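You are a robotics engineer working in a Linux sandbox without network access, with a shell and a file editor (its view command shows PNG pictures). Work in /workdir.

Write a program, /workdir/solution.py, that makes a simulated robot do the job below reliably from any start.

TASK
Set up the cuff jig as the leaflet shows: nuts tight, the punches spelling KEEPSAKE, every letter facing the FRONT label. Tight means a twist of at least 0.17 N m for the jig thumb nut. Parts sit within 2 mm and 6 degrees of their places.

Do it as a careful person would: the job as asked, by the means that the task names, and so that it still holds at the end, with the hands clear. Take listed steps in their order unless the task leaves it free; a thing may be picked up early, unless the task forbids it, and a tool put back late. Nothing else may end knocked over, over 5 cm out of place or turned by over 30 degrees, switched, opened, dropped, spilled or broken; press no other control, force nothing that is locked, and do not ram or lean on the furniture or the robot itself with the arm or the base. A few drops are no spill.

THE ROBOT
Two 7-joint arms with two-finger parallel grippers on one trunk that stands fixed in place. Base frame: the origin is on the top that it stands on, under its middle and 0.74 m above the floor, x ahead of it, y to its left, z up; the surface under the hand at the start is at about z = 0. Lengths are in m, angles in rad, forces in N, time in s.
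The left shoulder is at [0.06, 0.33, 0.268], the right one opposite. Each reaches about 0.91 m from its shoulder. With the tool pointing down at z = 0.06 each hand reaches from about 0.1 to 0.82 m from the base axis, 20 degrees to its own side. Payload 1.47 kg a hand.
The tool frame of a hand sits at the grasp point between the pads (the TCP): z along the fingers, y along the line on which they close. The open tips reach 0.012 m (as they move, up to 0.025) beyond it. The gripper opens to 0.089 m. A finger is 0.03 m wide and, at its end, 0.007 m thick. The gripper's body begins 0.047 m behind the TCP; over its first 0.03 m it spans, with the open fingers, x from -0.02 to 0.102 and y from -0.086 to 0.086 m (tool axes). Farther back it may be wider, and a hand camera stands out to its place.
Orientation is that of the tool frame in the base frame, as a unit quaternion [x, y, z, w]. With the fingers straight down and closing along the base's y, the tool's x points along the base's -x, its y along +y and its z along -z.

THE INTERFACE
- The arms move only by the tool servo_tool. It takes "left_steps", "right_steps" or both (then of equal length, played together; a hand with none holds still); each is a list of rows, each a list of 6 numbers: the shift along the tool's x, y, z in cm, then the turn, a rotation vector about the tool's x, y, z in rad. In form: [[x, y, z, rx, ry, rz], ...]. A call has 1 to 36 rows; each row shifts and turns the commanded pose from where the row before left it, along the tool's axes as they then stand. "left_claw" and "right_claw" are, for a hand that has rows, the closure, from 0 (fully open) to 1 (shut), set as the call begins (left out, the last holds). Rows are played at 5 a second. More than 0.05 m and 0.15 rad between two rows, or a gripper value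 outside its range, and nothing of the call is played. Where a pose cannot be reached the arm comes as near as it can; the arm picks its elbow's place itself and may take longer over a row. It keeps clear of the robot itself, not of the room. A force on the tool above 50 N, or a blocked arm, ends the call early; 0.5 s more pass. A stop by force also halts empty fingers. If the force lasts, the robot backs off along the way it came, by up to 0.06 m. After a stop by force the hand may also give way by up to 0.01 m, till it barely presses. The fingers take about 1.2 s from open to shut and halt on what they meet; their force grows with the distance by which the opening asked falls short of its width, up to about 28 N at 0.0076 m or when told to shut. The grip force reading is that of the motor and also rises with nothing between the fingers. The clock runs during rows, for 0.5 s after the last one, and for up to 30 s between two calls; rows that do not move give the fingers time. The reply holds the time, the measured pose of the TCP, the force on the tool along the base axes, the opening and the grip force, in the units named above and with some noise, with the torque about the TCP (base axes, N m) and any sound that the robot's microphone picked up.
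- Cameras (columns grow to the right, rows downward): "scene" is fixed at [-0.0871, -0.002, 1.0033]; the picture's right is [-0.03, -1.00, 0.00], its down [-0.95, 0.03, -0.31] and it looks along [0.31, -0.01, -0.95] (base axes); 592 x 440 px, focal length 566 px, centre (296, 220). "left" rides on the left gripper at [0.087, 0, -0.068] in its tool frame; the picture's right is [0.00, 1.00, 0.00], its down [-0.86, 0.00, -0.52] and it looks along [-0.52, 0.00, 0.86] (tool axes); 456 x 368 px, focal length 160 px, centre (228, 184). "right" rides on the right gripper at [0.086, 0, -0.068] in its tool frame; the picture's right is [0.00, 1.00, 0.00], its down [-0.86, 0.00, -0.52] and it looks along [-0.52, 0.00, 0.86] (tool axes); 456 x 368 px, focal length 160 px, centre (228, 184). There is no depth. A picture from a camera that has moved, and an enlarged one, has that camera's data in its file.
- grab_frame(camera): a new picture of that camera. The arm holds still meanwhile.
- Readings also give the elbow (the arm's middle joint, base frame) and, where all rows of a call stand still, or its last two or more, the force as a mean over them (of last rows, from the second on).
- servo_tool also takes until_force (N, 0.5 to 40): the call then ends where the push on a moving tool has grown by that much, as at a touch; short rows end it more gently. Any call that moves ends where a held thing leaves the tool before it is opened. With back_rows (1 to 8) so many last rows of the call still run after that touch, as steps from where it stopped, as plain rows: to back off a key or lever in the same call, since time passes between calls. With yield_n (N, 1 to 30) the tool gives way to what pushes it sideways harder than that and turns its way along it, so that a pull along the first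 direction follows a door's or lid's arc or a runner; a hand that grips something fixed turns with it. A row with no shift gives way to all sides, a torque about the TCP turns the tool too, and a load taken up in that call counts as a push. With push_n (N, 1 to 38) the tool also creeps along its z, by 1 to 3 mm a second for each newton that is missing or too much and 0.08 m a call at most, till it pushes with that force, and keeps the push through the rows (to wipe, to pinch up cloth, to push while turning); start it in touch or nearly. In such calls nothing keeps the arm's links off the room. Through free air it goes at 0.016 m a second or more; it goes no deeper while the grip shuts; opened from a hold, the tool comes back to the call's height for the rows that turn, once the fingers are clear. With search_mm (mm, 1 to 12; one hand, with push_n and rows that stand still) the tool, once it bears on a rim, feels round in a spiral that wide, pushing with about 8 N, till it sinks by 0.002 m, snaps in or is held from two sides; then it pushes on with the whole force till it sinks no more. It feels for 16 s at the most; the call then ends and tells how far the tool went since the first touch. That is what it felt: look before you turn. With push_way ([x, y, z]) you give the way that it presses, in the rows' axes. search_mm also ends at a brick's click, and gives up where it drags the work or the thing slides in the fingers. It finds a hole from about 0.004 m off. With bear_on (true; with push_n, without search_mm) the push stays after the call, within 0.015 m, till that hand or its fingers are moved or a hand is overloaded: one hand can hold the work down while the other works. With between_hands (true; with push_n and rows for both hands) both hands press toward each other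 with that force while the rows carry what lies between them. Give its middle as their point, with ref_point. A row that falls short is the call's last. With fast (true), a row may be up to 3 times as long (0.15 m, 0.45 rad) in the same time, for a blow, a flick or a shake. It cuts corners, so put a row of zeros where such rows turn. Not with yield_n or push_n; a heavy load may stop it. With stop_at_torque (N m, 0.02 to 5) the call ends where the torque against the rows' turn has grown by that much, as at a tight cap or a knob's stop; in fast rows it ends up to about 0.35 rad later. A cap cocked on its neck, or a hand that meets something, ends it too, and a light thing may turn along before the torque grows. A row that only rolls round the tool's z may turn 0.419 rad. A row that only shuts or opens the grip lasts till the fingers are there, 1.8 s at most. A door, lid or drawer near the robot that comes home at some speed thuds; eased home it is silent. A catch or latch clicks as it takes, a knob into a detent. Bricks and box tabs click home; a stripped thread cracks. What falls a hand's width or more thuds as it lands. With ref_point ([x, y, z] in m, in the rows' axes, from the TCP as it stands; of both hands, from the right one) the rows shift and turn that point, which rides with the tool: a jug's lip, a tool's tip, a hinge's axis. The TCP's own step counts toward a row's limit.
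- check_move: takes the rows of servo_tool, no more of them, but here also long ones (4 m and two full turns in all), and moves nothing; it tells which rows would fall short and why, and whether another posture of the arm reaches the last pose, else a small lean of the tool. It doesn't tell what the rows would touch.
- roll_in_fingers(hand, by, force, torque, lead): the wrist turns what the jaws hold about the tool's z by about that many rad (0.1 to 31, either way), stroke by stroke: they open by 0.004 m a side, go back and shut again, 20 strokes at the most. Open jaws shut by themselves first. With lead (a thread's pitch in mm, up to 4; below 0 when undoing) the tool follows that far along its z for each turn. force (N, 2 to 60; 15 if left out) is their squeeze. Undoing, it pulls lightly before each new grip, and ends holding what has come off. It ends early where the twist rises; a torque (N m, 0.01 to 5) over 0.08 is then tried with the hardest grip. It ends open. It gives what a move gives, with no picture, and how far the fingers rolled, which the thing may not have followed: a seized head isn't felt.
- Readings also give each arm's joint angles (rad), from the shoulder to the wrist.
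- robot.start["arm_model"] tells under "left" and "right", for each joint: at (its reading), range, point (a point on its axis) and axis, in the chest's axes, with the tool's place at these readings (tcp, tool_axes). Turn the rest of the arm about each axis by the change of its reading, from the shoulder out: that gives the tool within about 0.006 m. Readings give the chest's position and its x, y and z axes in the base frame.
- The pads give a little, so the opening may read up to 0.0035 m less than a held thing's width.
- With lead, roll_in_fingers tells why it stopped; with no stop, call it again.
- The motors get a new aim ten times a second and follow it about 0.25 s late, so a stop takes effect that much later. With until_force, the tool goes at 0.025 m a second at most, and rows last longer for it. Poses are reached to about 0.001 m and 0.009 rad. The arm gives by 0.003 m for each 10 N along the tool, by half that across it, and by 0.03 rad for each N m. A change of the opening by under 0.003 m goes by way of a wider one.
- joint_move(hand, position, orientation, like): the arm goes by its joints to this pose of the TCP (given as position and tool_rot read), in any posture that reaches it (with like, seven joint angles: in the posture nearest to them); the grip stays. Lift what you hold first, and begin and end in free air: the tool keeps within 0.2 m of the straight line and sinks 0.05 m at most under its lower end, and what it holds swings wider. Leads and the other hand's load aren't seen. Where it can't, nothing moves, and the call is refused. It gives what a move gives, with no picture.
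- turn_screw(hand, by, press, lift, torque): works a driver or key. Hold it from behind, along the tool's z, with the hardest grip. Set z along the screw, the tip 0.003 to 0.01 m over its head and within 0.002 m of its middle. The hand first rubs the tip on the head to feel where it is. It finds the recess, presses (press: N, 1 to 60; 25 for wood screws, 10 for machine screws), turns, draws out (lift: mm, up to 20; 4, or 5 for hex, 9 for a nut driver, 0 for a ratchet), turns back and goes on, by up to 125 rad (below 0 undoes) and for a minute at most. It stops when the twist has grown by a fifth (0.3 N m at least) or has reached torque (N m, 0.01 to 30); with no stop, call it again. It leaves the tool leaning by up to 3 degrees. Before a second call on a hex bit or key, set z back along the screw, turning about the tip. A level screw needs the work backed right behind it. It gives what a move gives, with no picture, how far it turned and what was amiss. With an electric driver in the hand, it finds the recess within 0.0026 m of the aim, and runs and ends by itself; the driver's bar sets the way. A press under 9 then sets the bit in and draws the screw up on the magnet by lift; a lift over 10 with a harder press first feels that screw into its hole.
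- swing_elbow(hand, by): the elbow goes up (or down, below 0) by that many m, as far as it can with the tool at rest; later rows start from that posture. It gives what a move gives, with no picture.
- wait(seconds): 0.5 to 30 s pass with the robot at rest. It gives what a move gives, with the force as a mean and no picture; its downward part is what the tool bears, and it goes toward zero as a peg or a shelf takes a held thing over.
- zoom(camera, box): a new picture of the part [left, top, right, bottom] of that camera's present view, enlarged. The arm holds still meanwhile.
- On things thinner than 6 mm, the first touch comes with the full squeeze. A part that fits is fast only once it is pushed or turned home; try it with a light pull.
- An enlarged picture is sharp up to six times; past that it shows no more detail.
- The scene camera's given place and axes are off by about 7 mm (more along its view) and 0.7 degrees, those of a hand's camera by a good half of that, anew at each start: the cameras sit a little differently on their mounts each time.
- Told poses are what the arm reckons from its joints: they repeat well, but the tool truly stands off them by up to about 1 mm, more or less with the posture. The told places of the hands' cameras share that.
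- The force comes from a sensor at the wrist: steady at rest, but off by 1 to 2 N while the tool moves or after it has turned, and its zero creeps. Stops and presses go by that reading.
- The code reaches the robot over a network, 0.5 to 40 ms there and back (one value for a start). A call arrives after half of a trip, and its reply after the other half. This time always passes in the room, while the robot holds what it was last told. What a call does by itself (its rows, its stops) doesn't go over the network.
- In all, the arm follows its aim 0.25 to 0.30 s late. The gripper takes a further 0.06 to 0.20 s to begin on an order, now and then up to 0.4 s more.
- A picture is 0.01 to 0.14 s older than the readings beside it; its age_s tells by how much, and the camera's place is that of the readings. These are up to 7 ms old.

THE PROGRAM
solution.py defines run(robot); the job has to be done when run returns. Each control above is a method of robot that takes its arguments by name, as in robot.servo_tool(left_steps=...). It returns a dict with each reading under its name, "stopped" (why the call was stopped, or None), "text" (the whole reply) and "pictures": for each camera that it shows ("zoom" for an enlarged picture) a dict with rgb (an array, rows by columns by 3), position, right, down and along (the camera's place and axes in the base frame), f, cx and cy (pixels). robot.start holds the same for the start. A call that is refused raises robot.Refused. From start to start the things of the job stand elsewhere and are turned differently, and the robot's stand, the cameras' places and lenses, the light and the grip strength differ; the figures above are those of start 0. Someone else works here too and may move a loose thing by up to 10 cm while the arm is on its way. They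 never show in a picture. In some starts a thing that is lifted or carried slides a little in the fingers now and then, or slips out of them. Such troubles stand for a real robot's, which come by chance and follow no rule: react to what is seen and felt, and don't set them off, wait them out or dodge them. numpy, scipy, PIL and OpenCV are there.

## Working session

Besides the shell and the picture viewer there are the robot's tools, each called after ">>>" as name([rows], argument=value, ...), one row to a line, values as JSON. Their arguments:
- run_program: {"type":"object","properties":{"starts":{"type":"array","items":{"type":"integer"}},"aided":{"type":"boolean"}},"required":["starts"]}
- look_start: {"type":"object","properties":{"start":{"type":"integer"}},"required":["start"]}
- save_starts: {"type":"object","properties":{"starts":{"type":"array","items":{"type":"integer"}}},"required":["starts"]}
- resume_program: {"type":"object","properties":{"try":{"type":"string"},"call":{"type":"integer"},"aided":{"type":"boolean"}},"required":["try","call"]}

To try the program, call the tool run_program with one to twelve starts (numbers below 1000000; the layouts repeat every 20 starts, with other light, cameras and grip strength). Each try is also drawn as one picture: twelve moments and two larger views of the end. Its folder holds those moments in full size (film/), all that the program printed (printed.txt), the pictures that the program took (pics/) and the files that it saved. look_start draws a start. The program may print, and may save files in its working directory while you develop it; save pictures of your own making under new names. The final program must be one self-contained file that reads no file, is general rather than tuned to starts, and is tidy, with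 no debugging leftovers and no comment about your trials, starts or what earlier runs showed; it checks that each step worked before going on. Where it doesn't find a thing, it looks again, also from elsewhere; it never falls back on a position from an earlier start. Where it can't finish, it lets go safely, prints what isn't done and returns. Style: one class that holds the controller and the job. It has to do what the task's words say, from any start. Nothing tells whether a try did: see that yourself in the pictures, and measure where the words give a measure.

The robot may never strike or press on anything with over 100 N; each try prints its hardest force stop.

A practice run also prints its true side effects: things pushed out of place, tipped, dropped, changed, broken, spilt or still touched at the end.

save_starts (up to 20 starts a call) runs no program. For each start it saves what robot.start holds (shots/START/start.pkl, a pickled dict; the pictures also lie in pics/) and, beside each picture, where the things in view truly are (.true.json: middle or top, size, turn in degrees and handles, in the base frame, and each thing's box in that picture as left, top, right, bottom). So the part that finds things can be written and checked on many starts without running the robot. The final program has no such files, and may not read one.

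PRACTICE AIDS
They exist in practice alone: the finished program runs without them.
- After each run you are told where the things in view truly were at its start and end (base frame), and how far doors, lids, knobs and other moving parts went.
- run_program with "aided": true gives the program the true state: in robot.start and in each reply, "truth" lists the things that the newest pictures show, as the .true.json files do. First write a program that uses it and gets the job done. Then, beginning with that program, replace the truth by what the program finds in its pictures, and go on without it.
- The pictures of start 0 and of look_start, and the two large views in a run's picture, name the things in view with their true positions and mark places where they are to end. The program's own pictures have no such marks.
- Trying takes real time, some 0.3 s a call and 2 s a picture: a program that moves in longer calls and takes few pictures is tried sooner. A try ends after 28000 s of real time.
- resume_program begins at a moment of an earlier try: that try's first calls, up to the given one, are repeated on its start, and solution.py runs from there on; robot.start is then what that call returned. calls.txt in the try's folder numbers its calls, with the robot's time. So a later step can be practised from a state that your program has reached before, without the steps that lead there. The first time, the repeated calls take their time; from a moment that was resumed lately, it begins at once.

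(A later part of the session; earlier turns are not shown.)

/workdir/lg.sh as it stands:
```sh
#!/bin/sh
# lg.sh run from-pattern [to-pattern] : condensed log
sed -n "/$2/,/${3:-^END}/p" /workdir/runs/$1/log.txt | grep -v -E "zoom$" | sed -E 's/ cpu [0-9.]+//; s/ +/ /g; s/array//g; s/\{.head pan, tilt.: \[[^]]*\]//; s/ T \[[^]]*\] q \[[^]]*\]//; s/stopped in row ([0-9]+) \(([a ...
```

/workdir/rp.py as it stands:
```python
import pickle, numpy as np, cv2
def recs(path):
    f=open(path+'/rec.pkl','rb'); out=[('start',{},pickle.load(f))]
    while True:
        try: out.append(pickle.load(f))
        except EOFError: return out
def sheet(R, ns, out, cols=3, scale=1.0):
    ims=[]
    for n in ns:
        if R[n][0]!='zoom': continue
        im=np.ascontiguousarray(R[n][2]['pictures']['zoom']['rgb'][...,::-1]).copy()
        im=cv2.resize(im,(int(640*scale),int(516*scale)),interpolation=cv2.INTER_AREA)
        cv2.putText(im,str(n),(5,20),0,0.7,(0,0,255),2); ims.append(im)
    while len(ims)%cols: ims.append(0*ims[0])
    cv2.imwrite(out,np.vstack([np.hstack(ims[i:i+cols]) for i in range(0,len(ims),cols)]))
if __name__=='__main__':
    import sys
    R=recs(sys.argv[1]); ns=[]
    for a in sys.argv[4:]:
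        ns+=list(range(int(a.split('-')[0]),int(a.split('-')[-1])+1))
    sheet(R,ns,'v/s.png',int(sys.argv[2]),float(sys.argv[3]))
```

```bash
cd /workdir && ./lg.sh 019_start30 'mount guide bar call 215' 'mount guide bar call 228' | grep -v -E ' joint |settle' | cut -c1-150 | head; echo ...; ./lg.sh 019_start30 'mount punch 8' | cut -c1-120 | head -30; ./lg.sh 019_start30 'locate punch 8' | grep -E 'joint' | awk '{gsub(/\[/,"");printf "%s:(%d,%d,%d) ", $2,$7,$8,$9}' | tr ' ' '\n' | awk -F'[:(,)]' '{k=int($3/10)" "int($4/10); if(($3-x)^2+($4-y)^2>200) printf "%s ", $0; x=$3;y=$4}'
```

```text
>> mount guide bar call 215
 plan guide bar -> ('grasp', ([ -6.2, 0. , 23. , 0. , 165. , 0. ]), 'jig', ([ 0., 0., 44., 0., 0., 0.])) 
 pick guide bar -> False 
 . 216 servo r t 375.7 [ 199.7 -120.1 171.2 -3.6 0.1 0.1] w 88.8 F [-1.3, -0.9, 0.0] 
>> locate guide bar call 216
 recognise guide bar -> [ 359.1 -370.3 22.7 19.6 -23.8 -99.2] [('chamfer', 0.0), 0.75, 0.65, 0.66] ERR [ 0.1 0.7 -0.3] tilt 28/27.0
 recognise guide bar -> [ 359.2 -370.3 22.7 19.6 -23.8 -99.2] [('chamfer', -155.5), 0.81, 0.59, 0.6] ERR [ 0.2 0.7 -0.3] tilt 28/27.0
 seated guide bar -> False [250.2 159.4 -29.7 26.9 -2.6 -11.1]
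>> mount guide bar call 228
...
>> mount punch 8 (E) call 533
 plan punch 8 (E) -> ('grasp', ([ 10. , 0. , 39.8, 0. , 180. , 0. ]), 'guide bar', ([49., 0., 20., 0., 0., 0.])) 
 . 534 servo r t 1215.9 [ 200.2 -165.3 163.3 89.4 0.4 0.1] w 19.3 F [-0.3, -0.2, 0.1] 
 . 535 joint r t 1219.8 [199.7 137.3 162.4 -89.4 0.2 0.1] w 19.3 F [0.1, -0.3, 0.2] 
 . 536 servo r t 1220.5 [199.8 137. 162.4 -89.4 0.2 0.1] w 19.3 F [0.0, 0.2, 0.2] 
 . 537 servo r t 1221.7 [199.7 138. 119.1 -89.5 0.2 0.1] w 19.3 F [0.2, 0.5, -0.1] 
 track punch 8 (E) -> [199.7 147.3 47.1 0.5 0.2 -89. ] [0.95] ERR [-0.3 0.3 0.1] tilt 0/0.5
 . 539 servo r t 1222.5 [199.4 136.4 110.6 -88.9 0.2 0.1] w 19.3 F [0.4, 0.0, -0.1] 
 settle -> None [-0.3 -0.7 -0.3 -0.2 0.1 0.1]
 . 540 servo r t 1224.3 [200.2 137. 87.1 -88.9 0.4 0.6] w 19.3 F [-0.2, -0.1, -0.3] 
 . 541 servo r t 1226.0 [200.1 137. 87.1 -88.9 0.6 0.4] w 10.1 F [-0.3, 0.2, -0.1] 
 pick punch 8 (E) -> True 
 . 542 servo r t 1227.2 [200.3 137.3 115.1 -88.9 0.5 0.5] w 10.1 F [0.0, 0.4, -0.2] 
 . 543 servo r t 1229.4 [210.6 109.5 197.3 -89.5 0.3 0.8] w 0.0 F [0.3, 0.0, 0.0] stopped in row 9 (right hand): the hel
 carry punch 8 (E) -> None 
 put punch 8 (E) -> None 
 . 544 servo r t 1230.5 [209.8 109.9 197.3 -89.5 0.3 0.8] w 18.8 F [0.1, -0.1, 0.0] 
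 . 545 servo r t 1231.7 [209.1 109.6 232.7 -89.5 0.2 0.9] w 18.8 F [0.0, 0.1, 0.4] 
 seated punch 8 (E) -> False [-288.3 9.1 -43.3 0.8 0.4 1. ]
 . 546 servo r t 1233.5 [209.3 109.6 232.7 -89.5 0.3 0.8] w 88.8 F [0.0, 0.1, -0.2] 
>> locate punch 8 (E) call 546
 . 547 joint r t 1237.0 [211.3 119.7 163.1 131.5 0. 0.1] w 88.8 F [0.6, 0.6, 0.1] 
 . 549 joint r t 1240.1 [ 211.3 120. 162.8 -108.6 0. 0.2] w 88.8 F [0.2, 0.5, -0.4] 
 . 551 joint r t 1243.2 [211.3 120.2 162.9 11.5 0.1 0.1] w 88.8 F [-1.9, -0.7, -0.6] 
 recognise punch 8 (E) -> None [None, None, None, None, None, None, 0.77, 0.77, 0.77, 0.7, 0.69, 0.7, 0.7, 0.7] 
 . 553 joint r t 1251.8 [212.1 38. 188.1 90.2 -0.2 -0. ] w 88.8 F [-0.2, 0.0, 0.0] 
 . 555 joint r t 1256.0 [212.6 108.2 188.2 -90. -0.1 0.2] w 88.8 F [0.0, 0.0, 0.1] 
 recognise punch 8 (E) -> None [0.34, 0.34, 0.34, 0.34, 0.34, 0.34, 0.34, 0.34, 0.34] 
 . 557 joint r t 1260.3 [211.5 119.7 163.5 131.3 0. 0.1] w 88.8 F [0.6, 0.3, 0.2] 
 . 559 joint r t 1263.4 [ 211.1 119.8 162.6 -108.6 0.1 0.2] w 88.8 F [0.1, 0.4, 0.1] 
547:(211,119,163) 553:(212,38,188) 555:(212,108,188) joint_move:(0,0,0) 567:(340,-110,343) 571:(488,-255,282) 580:(487,-136,309) 582:(479,-205,294) 585:(476,26,304) 592:(470,-12,274) 594:(477,56,272) joint_move:(0,0,0) 600:(359,-300,343) 604:(470,10,270) 611:(483,-24,280) 613:(476,-93,282) 616:(518,-260,316) 622:(481,-222,317) 624:(481,-292,282) 627:(478,-75,304) 634:(480,-35,283) 636:(473,-103,279) 638:(360,119,343) joint_move:(0,0,0) 645:(478,27,272) 652:(478,61,277) 654:(470,-7,275) 656:(231,159,271) 662:(281,175,105) 664:(211,176,105) 666:(229,59,158) 672:(218,141,191) 674:(216,70,195) 676:(130,160,158) joint_move:(0,0,0) 687:(130,60,264) 694:(189,119,245) 698:(330,159,158) 705:(419,181,215) 707:(349,181,216) 709:(330,59,158) 715:(229,260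,158) 722:(208,176,72) 724:(279,176,72) 727:(229,-40,158) 733:(234,-154,149) 735:(237,-85,149) joint_move:(0,0,0) 742:(130,-40,252) 749:(197,-85,252) 753:(330,260,158) 760:(417,182,210) 762:(347,182,210) 764:(330,-40,158) 770:(235,-90,149) 772:(235,-20,149) 775:(429,160,187) 783:(474,-2,271) 786:(499,62,308) 788:(430,60,310) 795:(479,64,272) 797:(472,-3,275) 799:(229,-140,271) 805:(189,-103,149) 809:(307,303,158) 816:(430,-40,247) 823:(478,-92,272) 826:(483,-24,283) 828:(137,-118,280) 835:(243,-200,245) 837:(224,-177,149) 839:(330,-140,158) 846:(530,59,317) 852:(477,60,317) 854:(470,-8,275) 
```

```bash
cd /workdir && grep REFUSED runs/019_start30/log.txt | cut -c1-250; python3 rp.py runs/019_start30 3 0.75 557-570 638-644
```

```text
    564 joint_move REFUSED it found no way there; nothing moved [0.09, 0.229, 0.31]
    565 joint_move REFUSED it found no way there; nothing moved [0.09, 0.229, 0.252]
    566 joint_move REFUSED it found no way there; nothing moved [0.09, 0.229, 0.31]
    597 joint_move REFUSED it found no way there; nothing moved [0.092, 0.223, 0.31]
    598 joint_move REFUSED it found no way there; nothing moved [0.092, 0.223, 0.272]
    599 joint_move REFUSED it found no way there; nothing moved [0.092, 0.223, 0.31]
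    642 joint_move REFUSED it found no way there; nothing moved [0.085, 0.23, 0.31]
    643 joint_move REFUSED it found no way there; nothing moved [0.085, 0.23, 0.311]
    644 joint_move REFUSED it found no way there; nothing moved [0.085, 0.23, 0.31]
    684 joint_move REFUSED it found no way there; nothing moved [0.09, 0.228, 0.31]
    685 joint_move REFUSED it found no way there; nothing moved [0.09, 0.228, 0.265]
    686 joint_move REFUSED it found no way there; nothing moved [0.09, 0.228, 0.31]
    738 joint_move REFUSED it found no way there; nothing moved [0.13, 0.26, 0.252]
    740 joint_move REFUSED it found no way there; nothing moved [0.13, 0.26, 0.31]
    741 joint_move REFUSED it found no way there; nothing moved [0.13, 0.26, 0.31]
```

View /workdir/v/s.png

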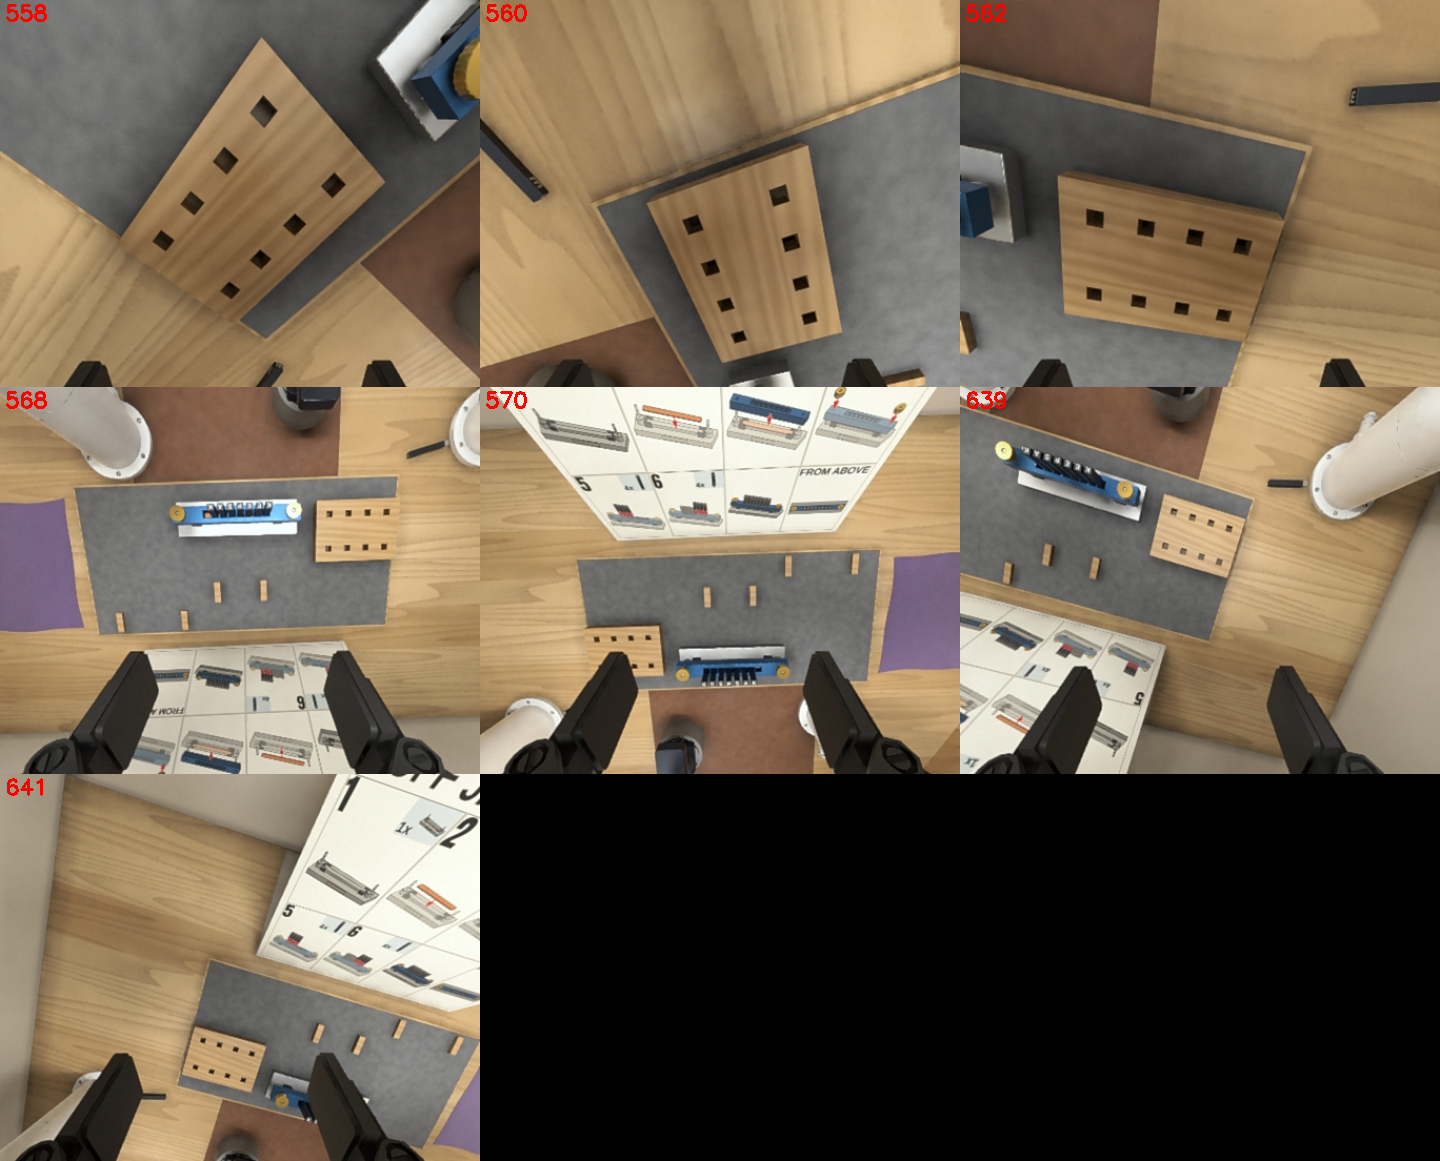

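```bash
cd /workdir && wc -l src/*.py && cat src/a_geo.py && cat ed.py build.sh
```

```text
   222 src/a_geo.py
   431 src/b_vis.py
    91 src/c_plan.py
   814 src/d_job.py
    27 src/s_res.py
     3 src/s_survey.py
    92 src/z_dev.py
  1680 total
"""Set up the cuff jig: blank, guide bar, two tight thumb nuts, punches that spell KEEPSAKE.

Lengths are in mm, turns in degrees, poses are 4x4 matrices in the base frame.  Things are
found by matching the edges of their shapes in pictures of the working hand's camera.
"""
from functools import cache
from itertools import chain, combinations, islice, product
from types import SimpleNamespace as Record

import cv2
import numpy as np
from numpy.linalg import inv, norm
from scipy.optimize import least_squares
from scipy.spatial.transform import Rotation

WORD = "KEEPSAKE"
TWIST = 0.25  # N m, safely over the 0.17 N m that counts as tight
UP = np.array([0.0, 0.0, 1.0])
SIDES = (-1, 1)


# ---------------------------------------------------------------- poses

def frame(shift=(0, 0, 0), turn=(0, 0, 0)):
    """Pose, or stack of poses, from a shift and a rotation vector."""
    shift, turn = np.broadcast_arrays(np.asarray(shift, float), np.radians(turn))
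    pose = np.tile(np.eye(4), shift.shape[:-1] + (1, 1))
    axes = Rotation.from_rotvec(turn.reshape(-1, 3).copy()).as_matrix()
    pose[..., :3, :3] = axes.reshape(shift.shape + (3,))
    pose[..., :3, 3] = shift
    return pose


def yawed(degrees):
    return frame(turn=np.multiply.outer(degrees, UP))


def raised(pose, height):
    return frame(UP * height) @ pose


def placed(pose, points):
    """Points (n x 3) given in a pose's frame, for one pose or a stack."""
    return np.asarray(points, float) @ pose[..., :3, :3].swapaxes(-1, -2) + pose[..., None, :3, 3]


def turn_of(pose):
    return Rotation.from_matrix(pose[..., :3, :3]).as_rotvec(degrees=True)


def apart(a, b):
    """Distance and angle between two poses."""
    return norm(a[..., :3, 3] - b[..., :3, 3], axis=-1), norm(turn_of(inv(a) @ b), axis=-1)


def second(pair):
    return pair[1]


def unit(vectors):
    return vectors / (norm(vectors, axis=-1, keepdims=True) + 1e-12)


def along(start, end):
    """Frame at start with its x towards end and its y level."""
    pose = frame(start)
    x = unit(np.subtract(end, start))
    y = unit(np.cross(UP + [0, 1e-6, 0], x))
    pose[..., :3, :3] = np.stack([x, y, np.cross(x, y)], -1)
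    return pose


def downward(position, yaw, pitch=0):
    """Tool pose with the fingers down; a positive pitch turns the camera more downward."""
    return frame(position, UP * yaw) @ frame(turn=[0, 180 + pitch, 0])


# ---------------------------------------------------------------- shapes

def line(a, b, step=3.0):
    """Samples (point, direction) of a straight edge."""
    a, b = np.array(a, float), np.array(b, float)
    count = int(np.clip(norm(b - a) / step, 3, 24))
    share = (np.arange(count)[:, None] + 1) / (count + 1)
    return np.c_[a + share * (b - a), np.tile(unit(b - a), (count, 1))]


def loop(corners, step=3.0):
    return np.vstack([line(a, b, step) for a, b in zip(corners, np.roll(corners, 1, 0))])


def square(x, half_x, half_y, z):
    return np.array([[x + i * half_x, j * half_y, z] for i, j in ((-1, -1), (1, -1), (1, 1), (-1, 1))])


def circle(x, radius, z):
    angle = np.linspace(0, 2 * np.pi, int(8 + 2 * radius), endpoint=False)
    cos, sin, zero = np.cos(angle), np.sin(angle), 0 * angle
    return np.c_[x + radius * cos, radius * sin, z + zero, -sin, cos, zero]


def corners_of(box):
    return np.array(list(product(*box)))


def edges_of(box):
    return [(a, b) for a, b in combinations(corners_of(box), 2) if np.sum(a != b) == 1]


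def skin(box, step=3.0):
    """Points all over the faces of a box."""
    axes = [np.linspace(low, high, int((high - low) / step) + 2) for low, high in box]
    grid = np.stack(np.meshgrid(*axes), -1).reshape(-1, 3)
    return grid[(grid[..., None] == np.array(box)).any((1, 2))]


def as_boxes(rows):
    return np.sort(np.array(rows, float).reshape(-1, 3, 2))


def make_shape(colour, boxes=(), rounds=(), marks=(), step=3.0):
    """A solid of boxes (x0, x1, y0, y1, z0, z1) and upright cylinders (x, radius, z0, z1)."""
    boxes = as_boxes(boxes)
    edges = [line(a, b, step) for box in boxes for a, b in edges_of(box)]
    edges += [circle(x, radius, z) for x, radius, *ends in rounds for z in ends]
    points = [skin(box) for box in boxes]
    points += [circle(x, radius, z)[:, :3] for x, radius, *ends in rounds for z in np.linspace(*ends, 8)]
    points = np.vstack(points + [mark[:, :3] for mark in marks])
    return Record(colour=colour, boxes=boxes, rounds=rounds, edges=np.vstack(edges + list(marks)),
                  points=points, bounds=np.c_[points.min(0), points.max(0)])


# The jig's x runs along the word, its y away from the FRONT label, its z up from its foot.
STUDS = (-92, 92)
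SLOTS = 14 * (np.arange(len(WORD)) - 3.5)
RACK_STANDS = frame(list(product((-51, -17, 17, 51), (-30, 30), [39])))
JIG = make_shape(
    "steel",
    [(-107.6, 107.6, -29.5, 29.5, 0, 17.5), (-76, 76, -6.7, 6.7, 17.4, 27)]
    + [(76 * s, 81 * s, -12.5, 12.5, 17.4, 31) for s in SIDES]
    + [(64 * s, 76 * s, 8.75 * t, 12.5 * t, 17.4, 31) for s in SIDES for t in SIDES],
    [(x, 10, 17.5, 33.5) for x in STUDS] + [(x, 3, 33.5, 66) for x in STUDS],
    [circle(x, 2, 67) for x in STUDS])
RACK = make_shape("wood", [(-74.2, 74.2, -53.2, 53.2, 0, 22)])
BLANK = make_shape("copper", [(-75, 75, -8, 8, -1, 1)])
BAR = make_shape(
    "blue", [(-106, 106, -13, 13, -10, 10)],
    marks=[circle(x, 3.7, 10 * s) for x in STUDS for s in SIDES]
    + [loop(square(x, 5.35, 5.35, 10 * s)) for x in SLOTS for s in SIDES])
CHAMFERS = make_shape("blue", marks=[loop(square(x, 6.6, 6.6, 10)) for x in SLOTS])
NUT = make_shape("brass", rounds=[(0, 11.75, -2, 7), (0, 7, -7, -2)],
                 marks=[circle(0, 3.25, 7 * s) for s in SIDES])
PUNCH = make_shape(
    "dark", [(-4.9, 4.9, -4.9, 4.9, -26.8, 35)], step=2.0,
    marks=[loop(square(0, 3.3, 3.3, -35))]
    + [line(a, b) for a, b in zip(square(0, 3.3, 3.3, -35), square(0, 4.9, 4.9, -26.8))])


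def fingertip(opening):
    """How far the finger tips reach beyond the TCP."""
    return np.sqrt(55 ** 2 - (opening / 2 - 8.935) ** 2) - 30.04


def hand_boxes(opening):
    """The hand in its tool frame: finger plates, their backs, links, body and, last, the camera."""
    half, tip = opening / 2, fingertip(opening)
    return as_boxes(
        [(-16, 16, s * half, s * (half + 7), tip - 60, tip) for s in SIDES]
        + [(-11, 11, s * half, s * (half + 14.5), tip - 60, tip - 7) for s in SIDES]
        + [(-16, 16, s * half, s * max(half + 42, 64), -60, tip - 45) for s in SIDES]
        + [(-40, 42, -72, 72, -140, -46), (-48, 48, -48, 48, -260, -140), (30, 120, -25, 25, -160, -52)])


def finger_shape(opening):
    """Edges of the finger plates that the hand's own camera sees."""
    ends = [((15, 1.5, -1.6), (15, 7, -1.6), 0.7), ((15, 7.55, -2), (15, 7.7, -16), 1.5),
            ((-14, 0.35, -1), (14, 0.35, -1), 2), ((-14, 0, -1), (-14, -0.5, -30), 2)]
    corner = np.array([0, opening / 2, fingertip(opening)])
    edges = [line((corner + a) * [1, s, 1], (corner + b) * [1, s, 1], step) for a, b, step in ends for s in SIDES]
    return make_shape("dark", marks=edges)


# The camera's nominal place in the tool frame; its axes are right, down and along the view.
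MOUNT = frame([86.6, 0, -67.4], [0, -31.165, 0]) @ yawed(90)


def blocked(points, eye, boxes, rounds=(), slack=0.2):
    """Which points are hidden from the eye by the solids, each shrunk by the slack."""
    ray = eye - points
    ray = np.where(abs(ray) < 1e-9, 1e-9, ray)
    hidden = np.zeros(len(points), bool)
    for box in boxes:
        a, b = (box[:, 0] + slack - points) / ray, (box[:, 1] - slack - points) / ray
        hidden |= np.minimum(a, b).max(1).clip(0) < np.maximum(a, b).min(1).clip(max=1)
    for x, radius, low, high in rounds:
        offset, length = points[:, :2] - [x, 0], (ray[:, :2] ** 2).sum(1)
        middle = -(offset * ray[:, :2]).sum(1) / length
        spread = np.sqrt((middle ** 2 - ((offset ** 2).sum(1) - (radius - slack) ** 2) / length).clip(0))
        a, b = (low + slack - points[:, 2]) / ray[:, 2], (high - slack - points[:, 2]) / ray[:, 2]
        enter = np.maximum(middle - spread, np.minimum(a, b)).clip(0)
        hidden |= enter < np.minimum(middle + spread, np.maximum(a, b))
    return hidden


def screened(points, eye, scene):
    """Which points are hidden from the eye by any (shape, pose) of the scene."""
    hidden = np.zeros(len(points), bool)
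    for shape, pose in scene:
        local = placed(inv(pose), np.vstack([points, eye]))
        hidden |= blocked(local[:-1], local[-1], shape.boxes, shape.rounds)
    return hidden


def distance_to(boxes, points):
    """Distance of points (... x 3) from the nearest box; negative inside."""
    result = np.full(points.shape[:-1], np.inf)
    for box in boxes:
        beyond = abs(points - box.mean(1)) - np.ptp(box, axis=1) / 2
        result = np.minimum(result, beyond.max(-1))
    return result


def sub(path, old, new, count=1):
    s=open(path).read(); assert s.count(old)>=1,(path,old); open(path,'w').write(s.replace(old,new,count))
def cut(path, a, b, new):
    s=open(path).read(); i=s.index(a); j=s.index(b,i) if b else len(s); open(path,'w').write(s[:i]+new+s[j:])
A,B,C,D,Z=['/workdir/src/'+f for f in ('a_geo.py','b_vis.py','c_plan.py','d_job.py','z_dev.py')]
#!/bin/sh
# build.sh final | dev [scenario file]
cd /workdir
cat src/a_geo.py src/b_vis.py src/c_plan.py src/d_job.py > solution.py
[ "$1" = dev ] && cat src/z_dev.py $2 >> solution.py
python3 -c "import time;t=time.time();import solution;print('import ok',round(time.time()-t,1))"
```

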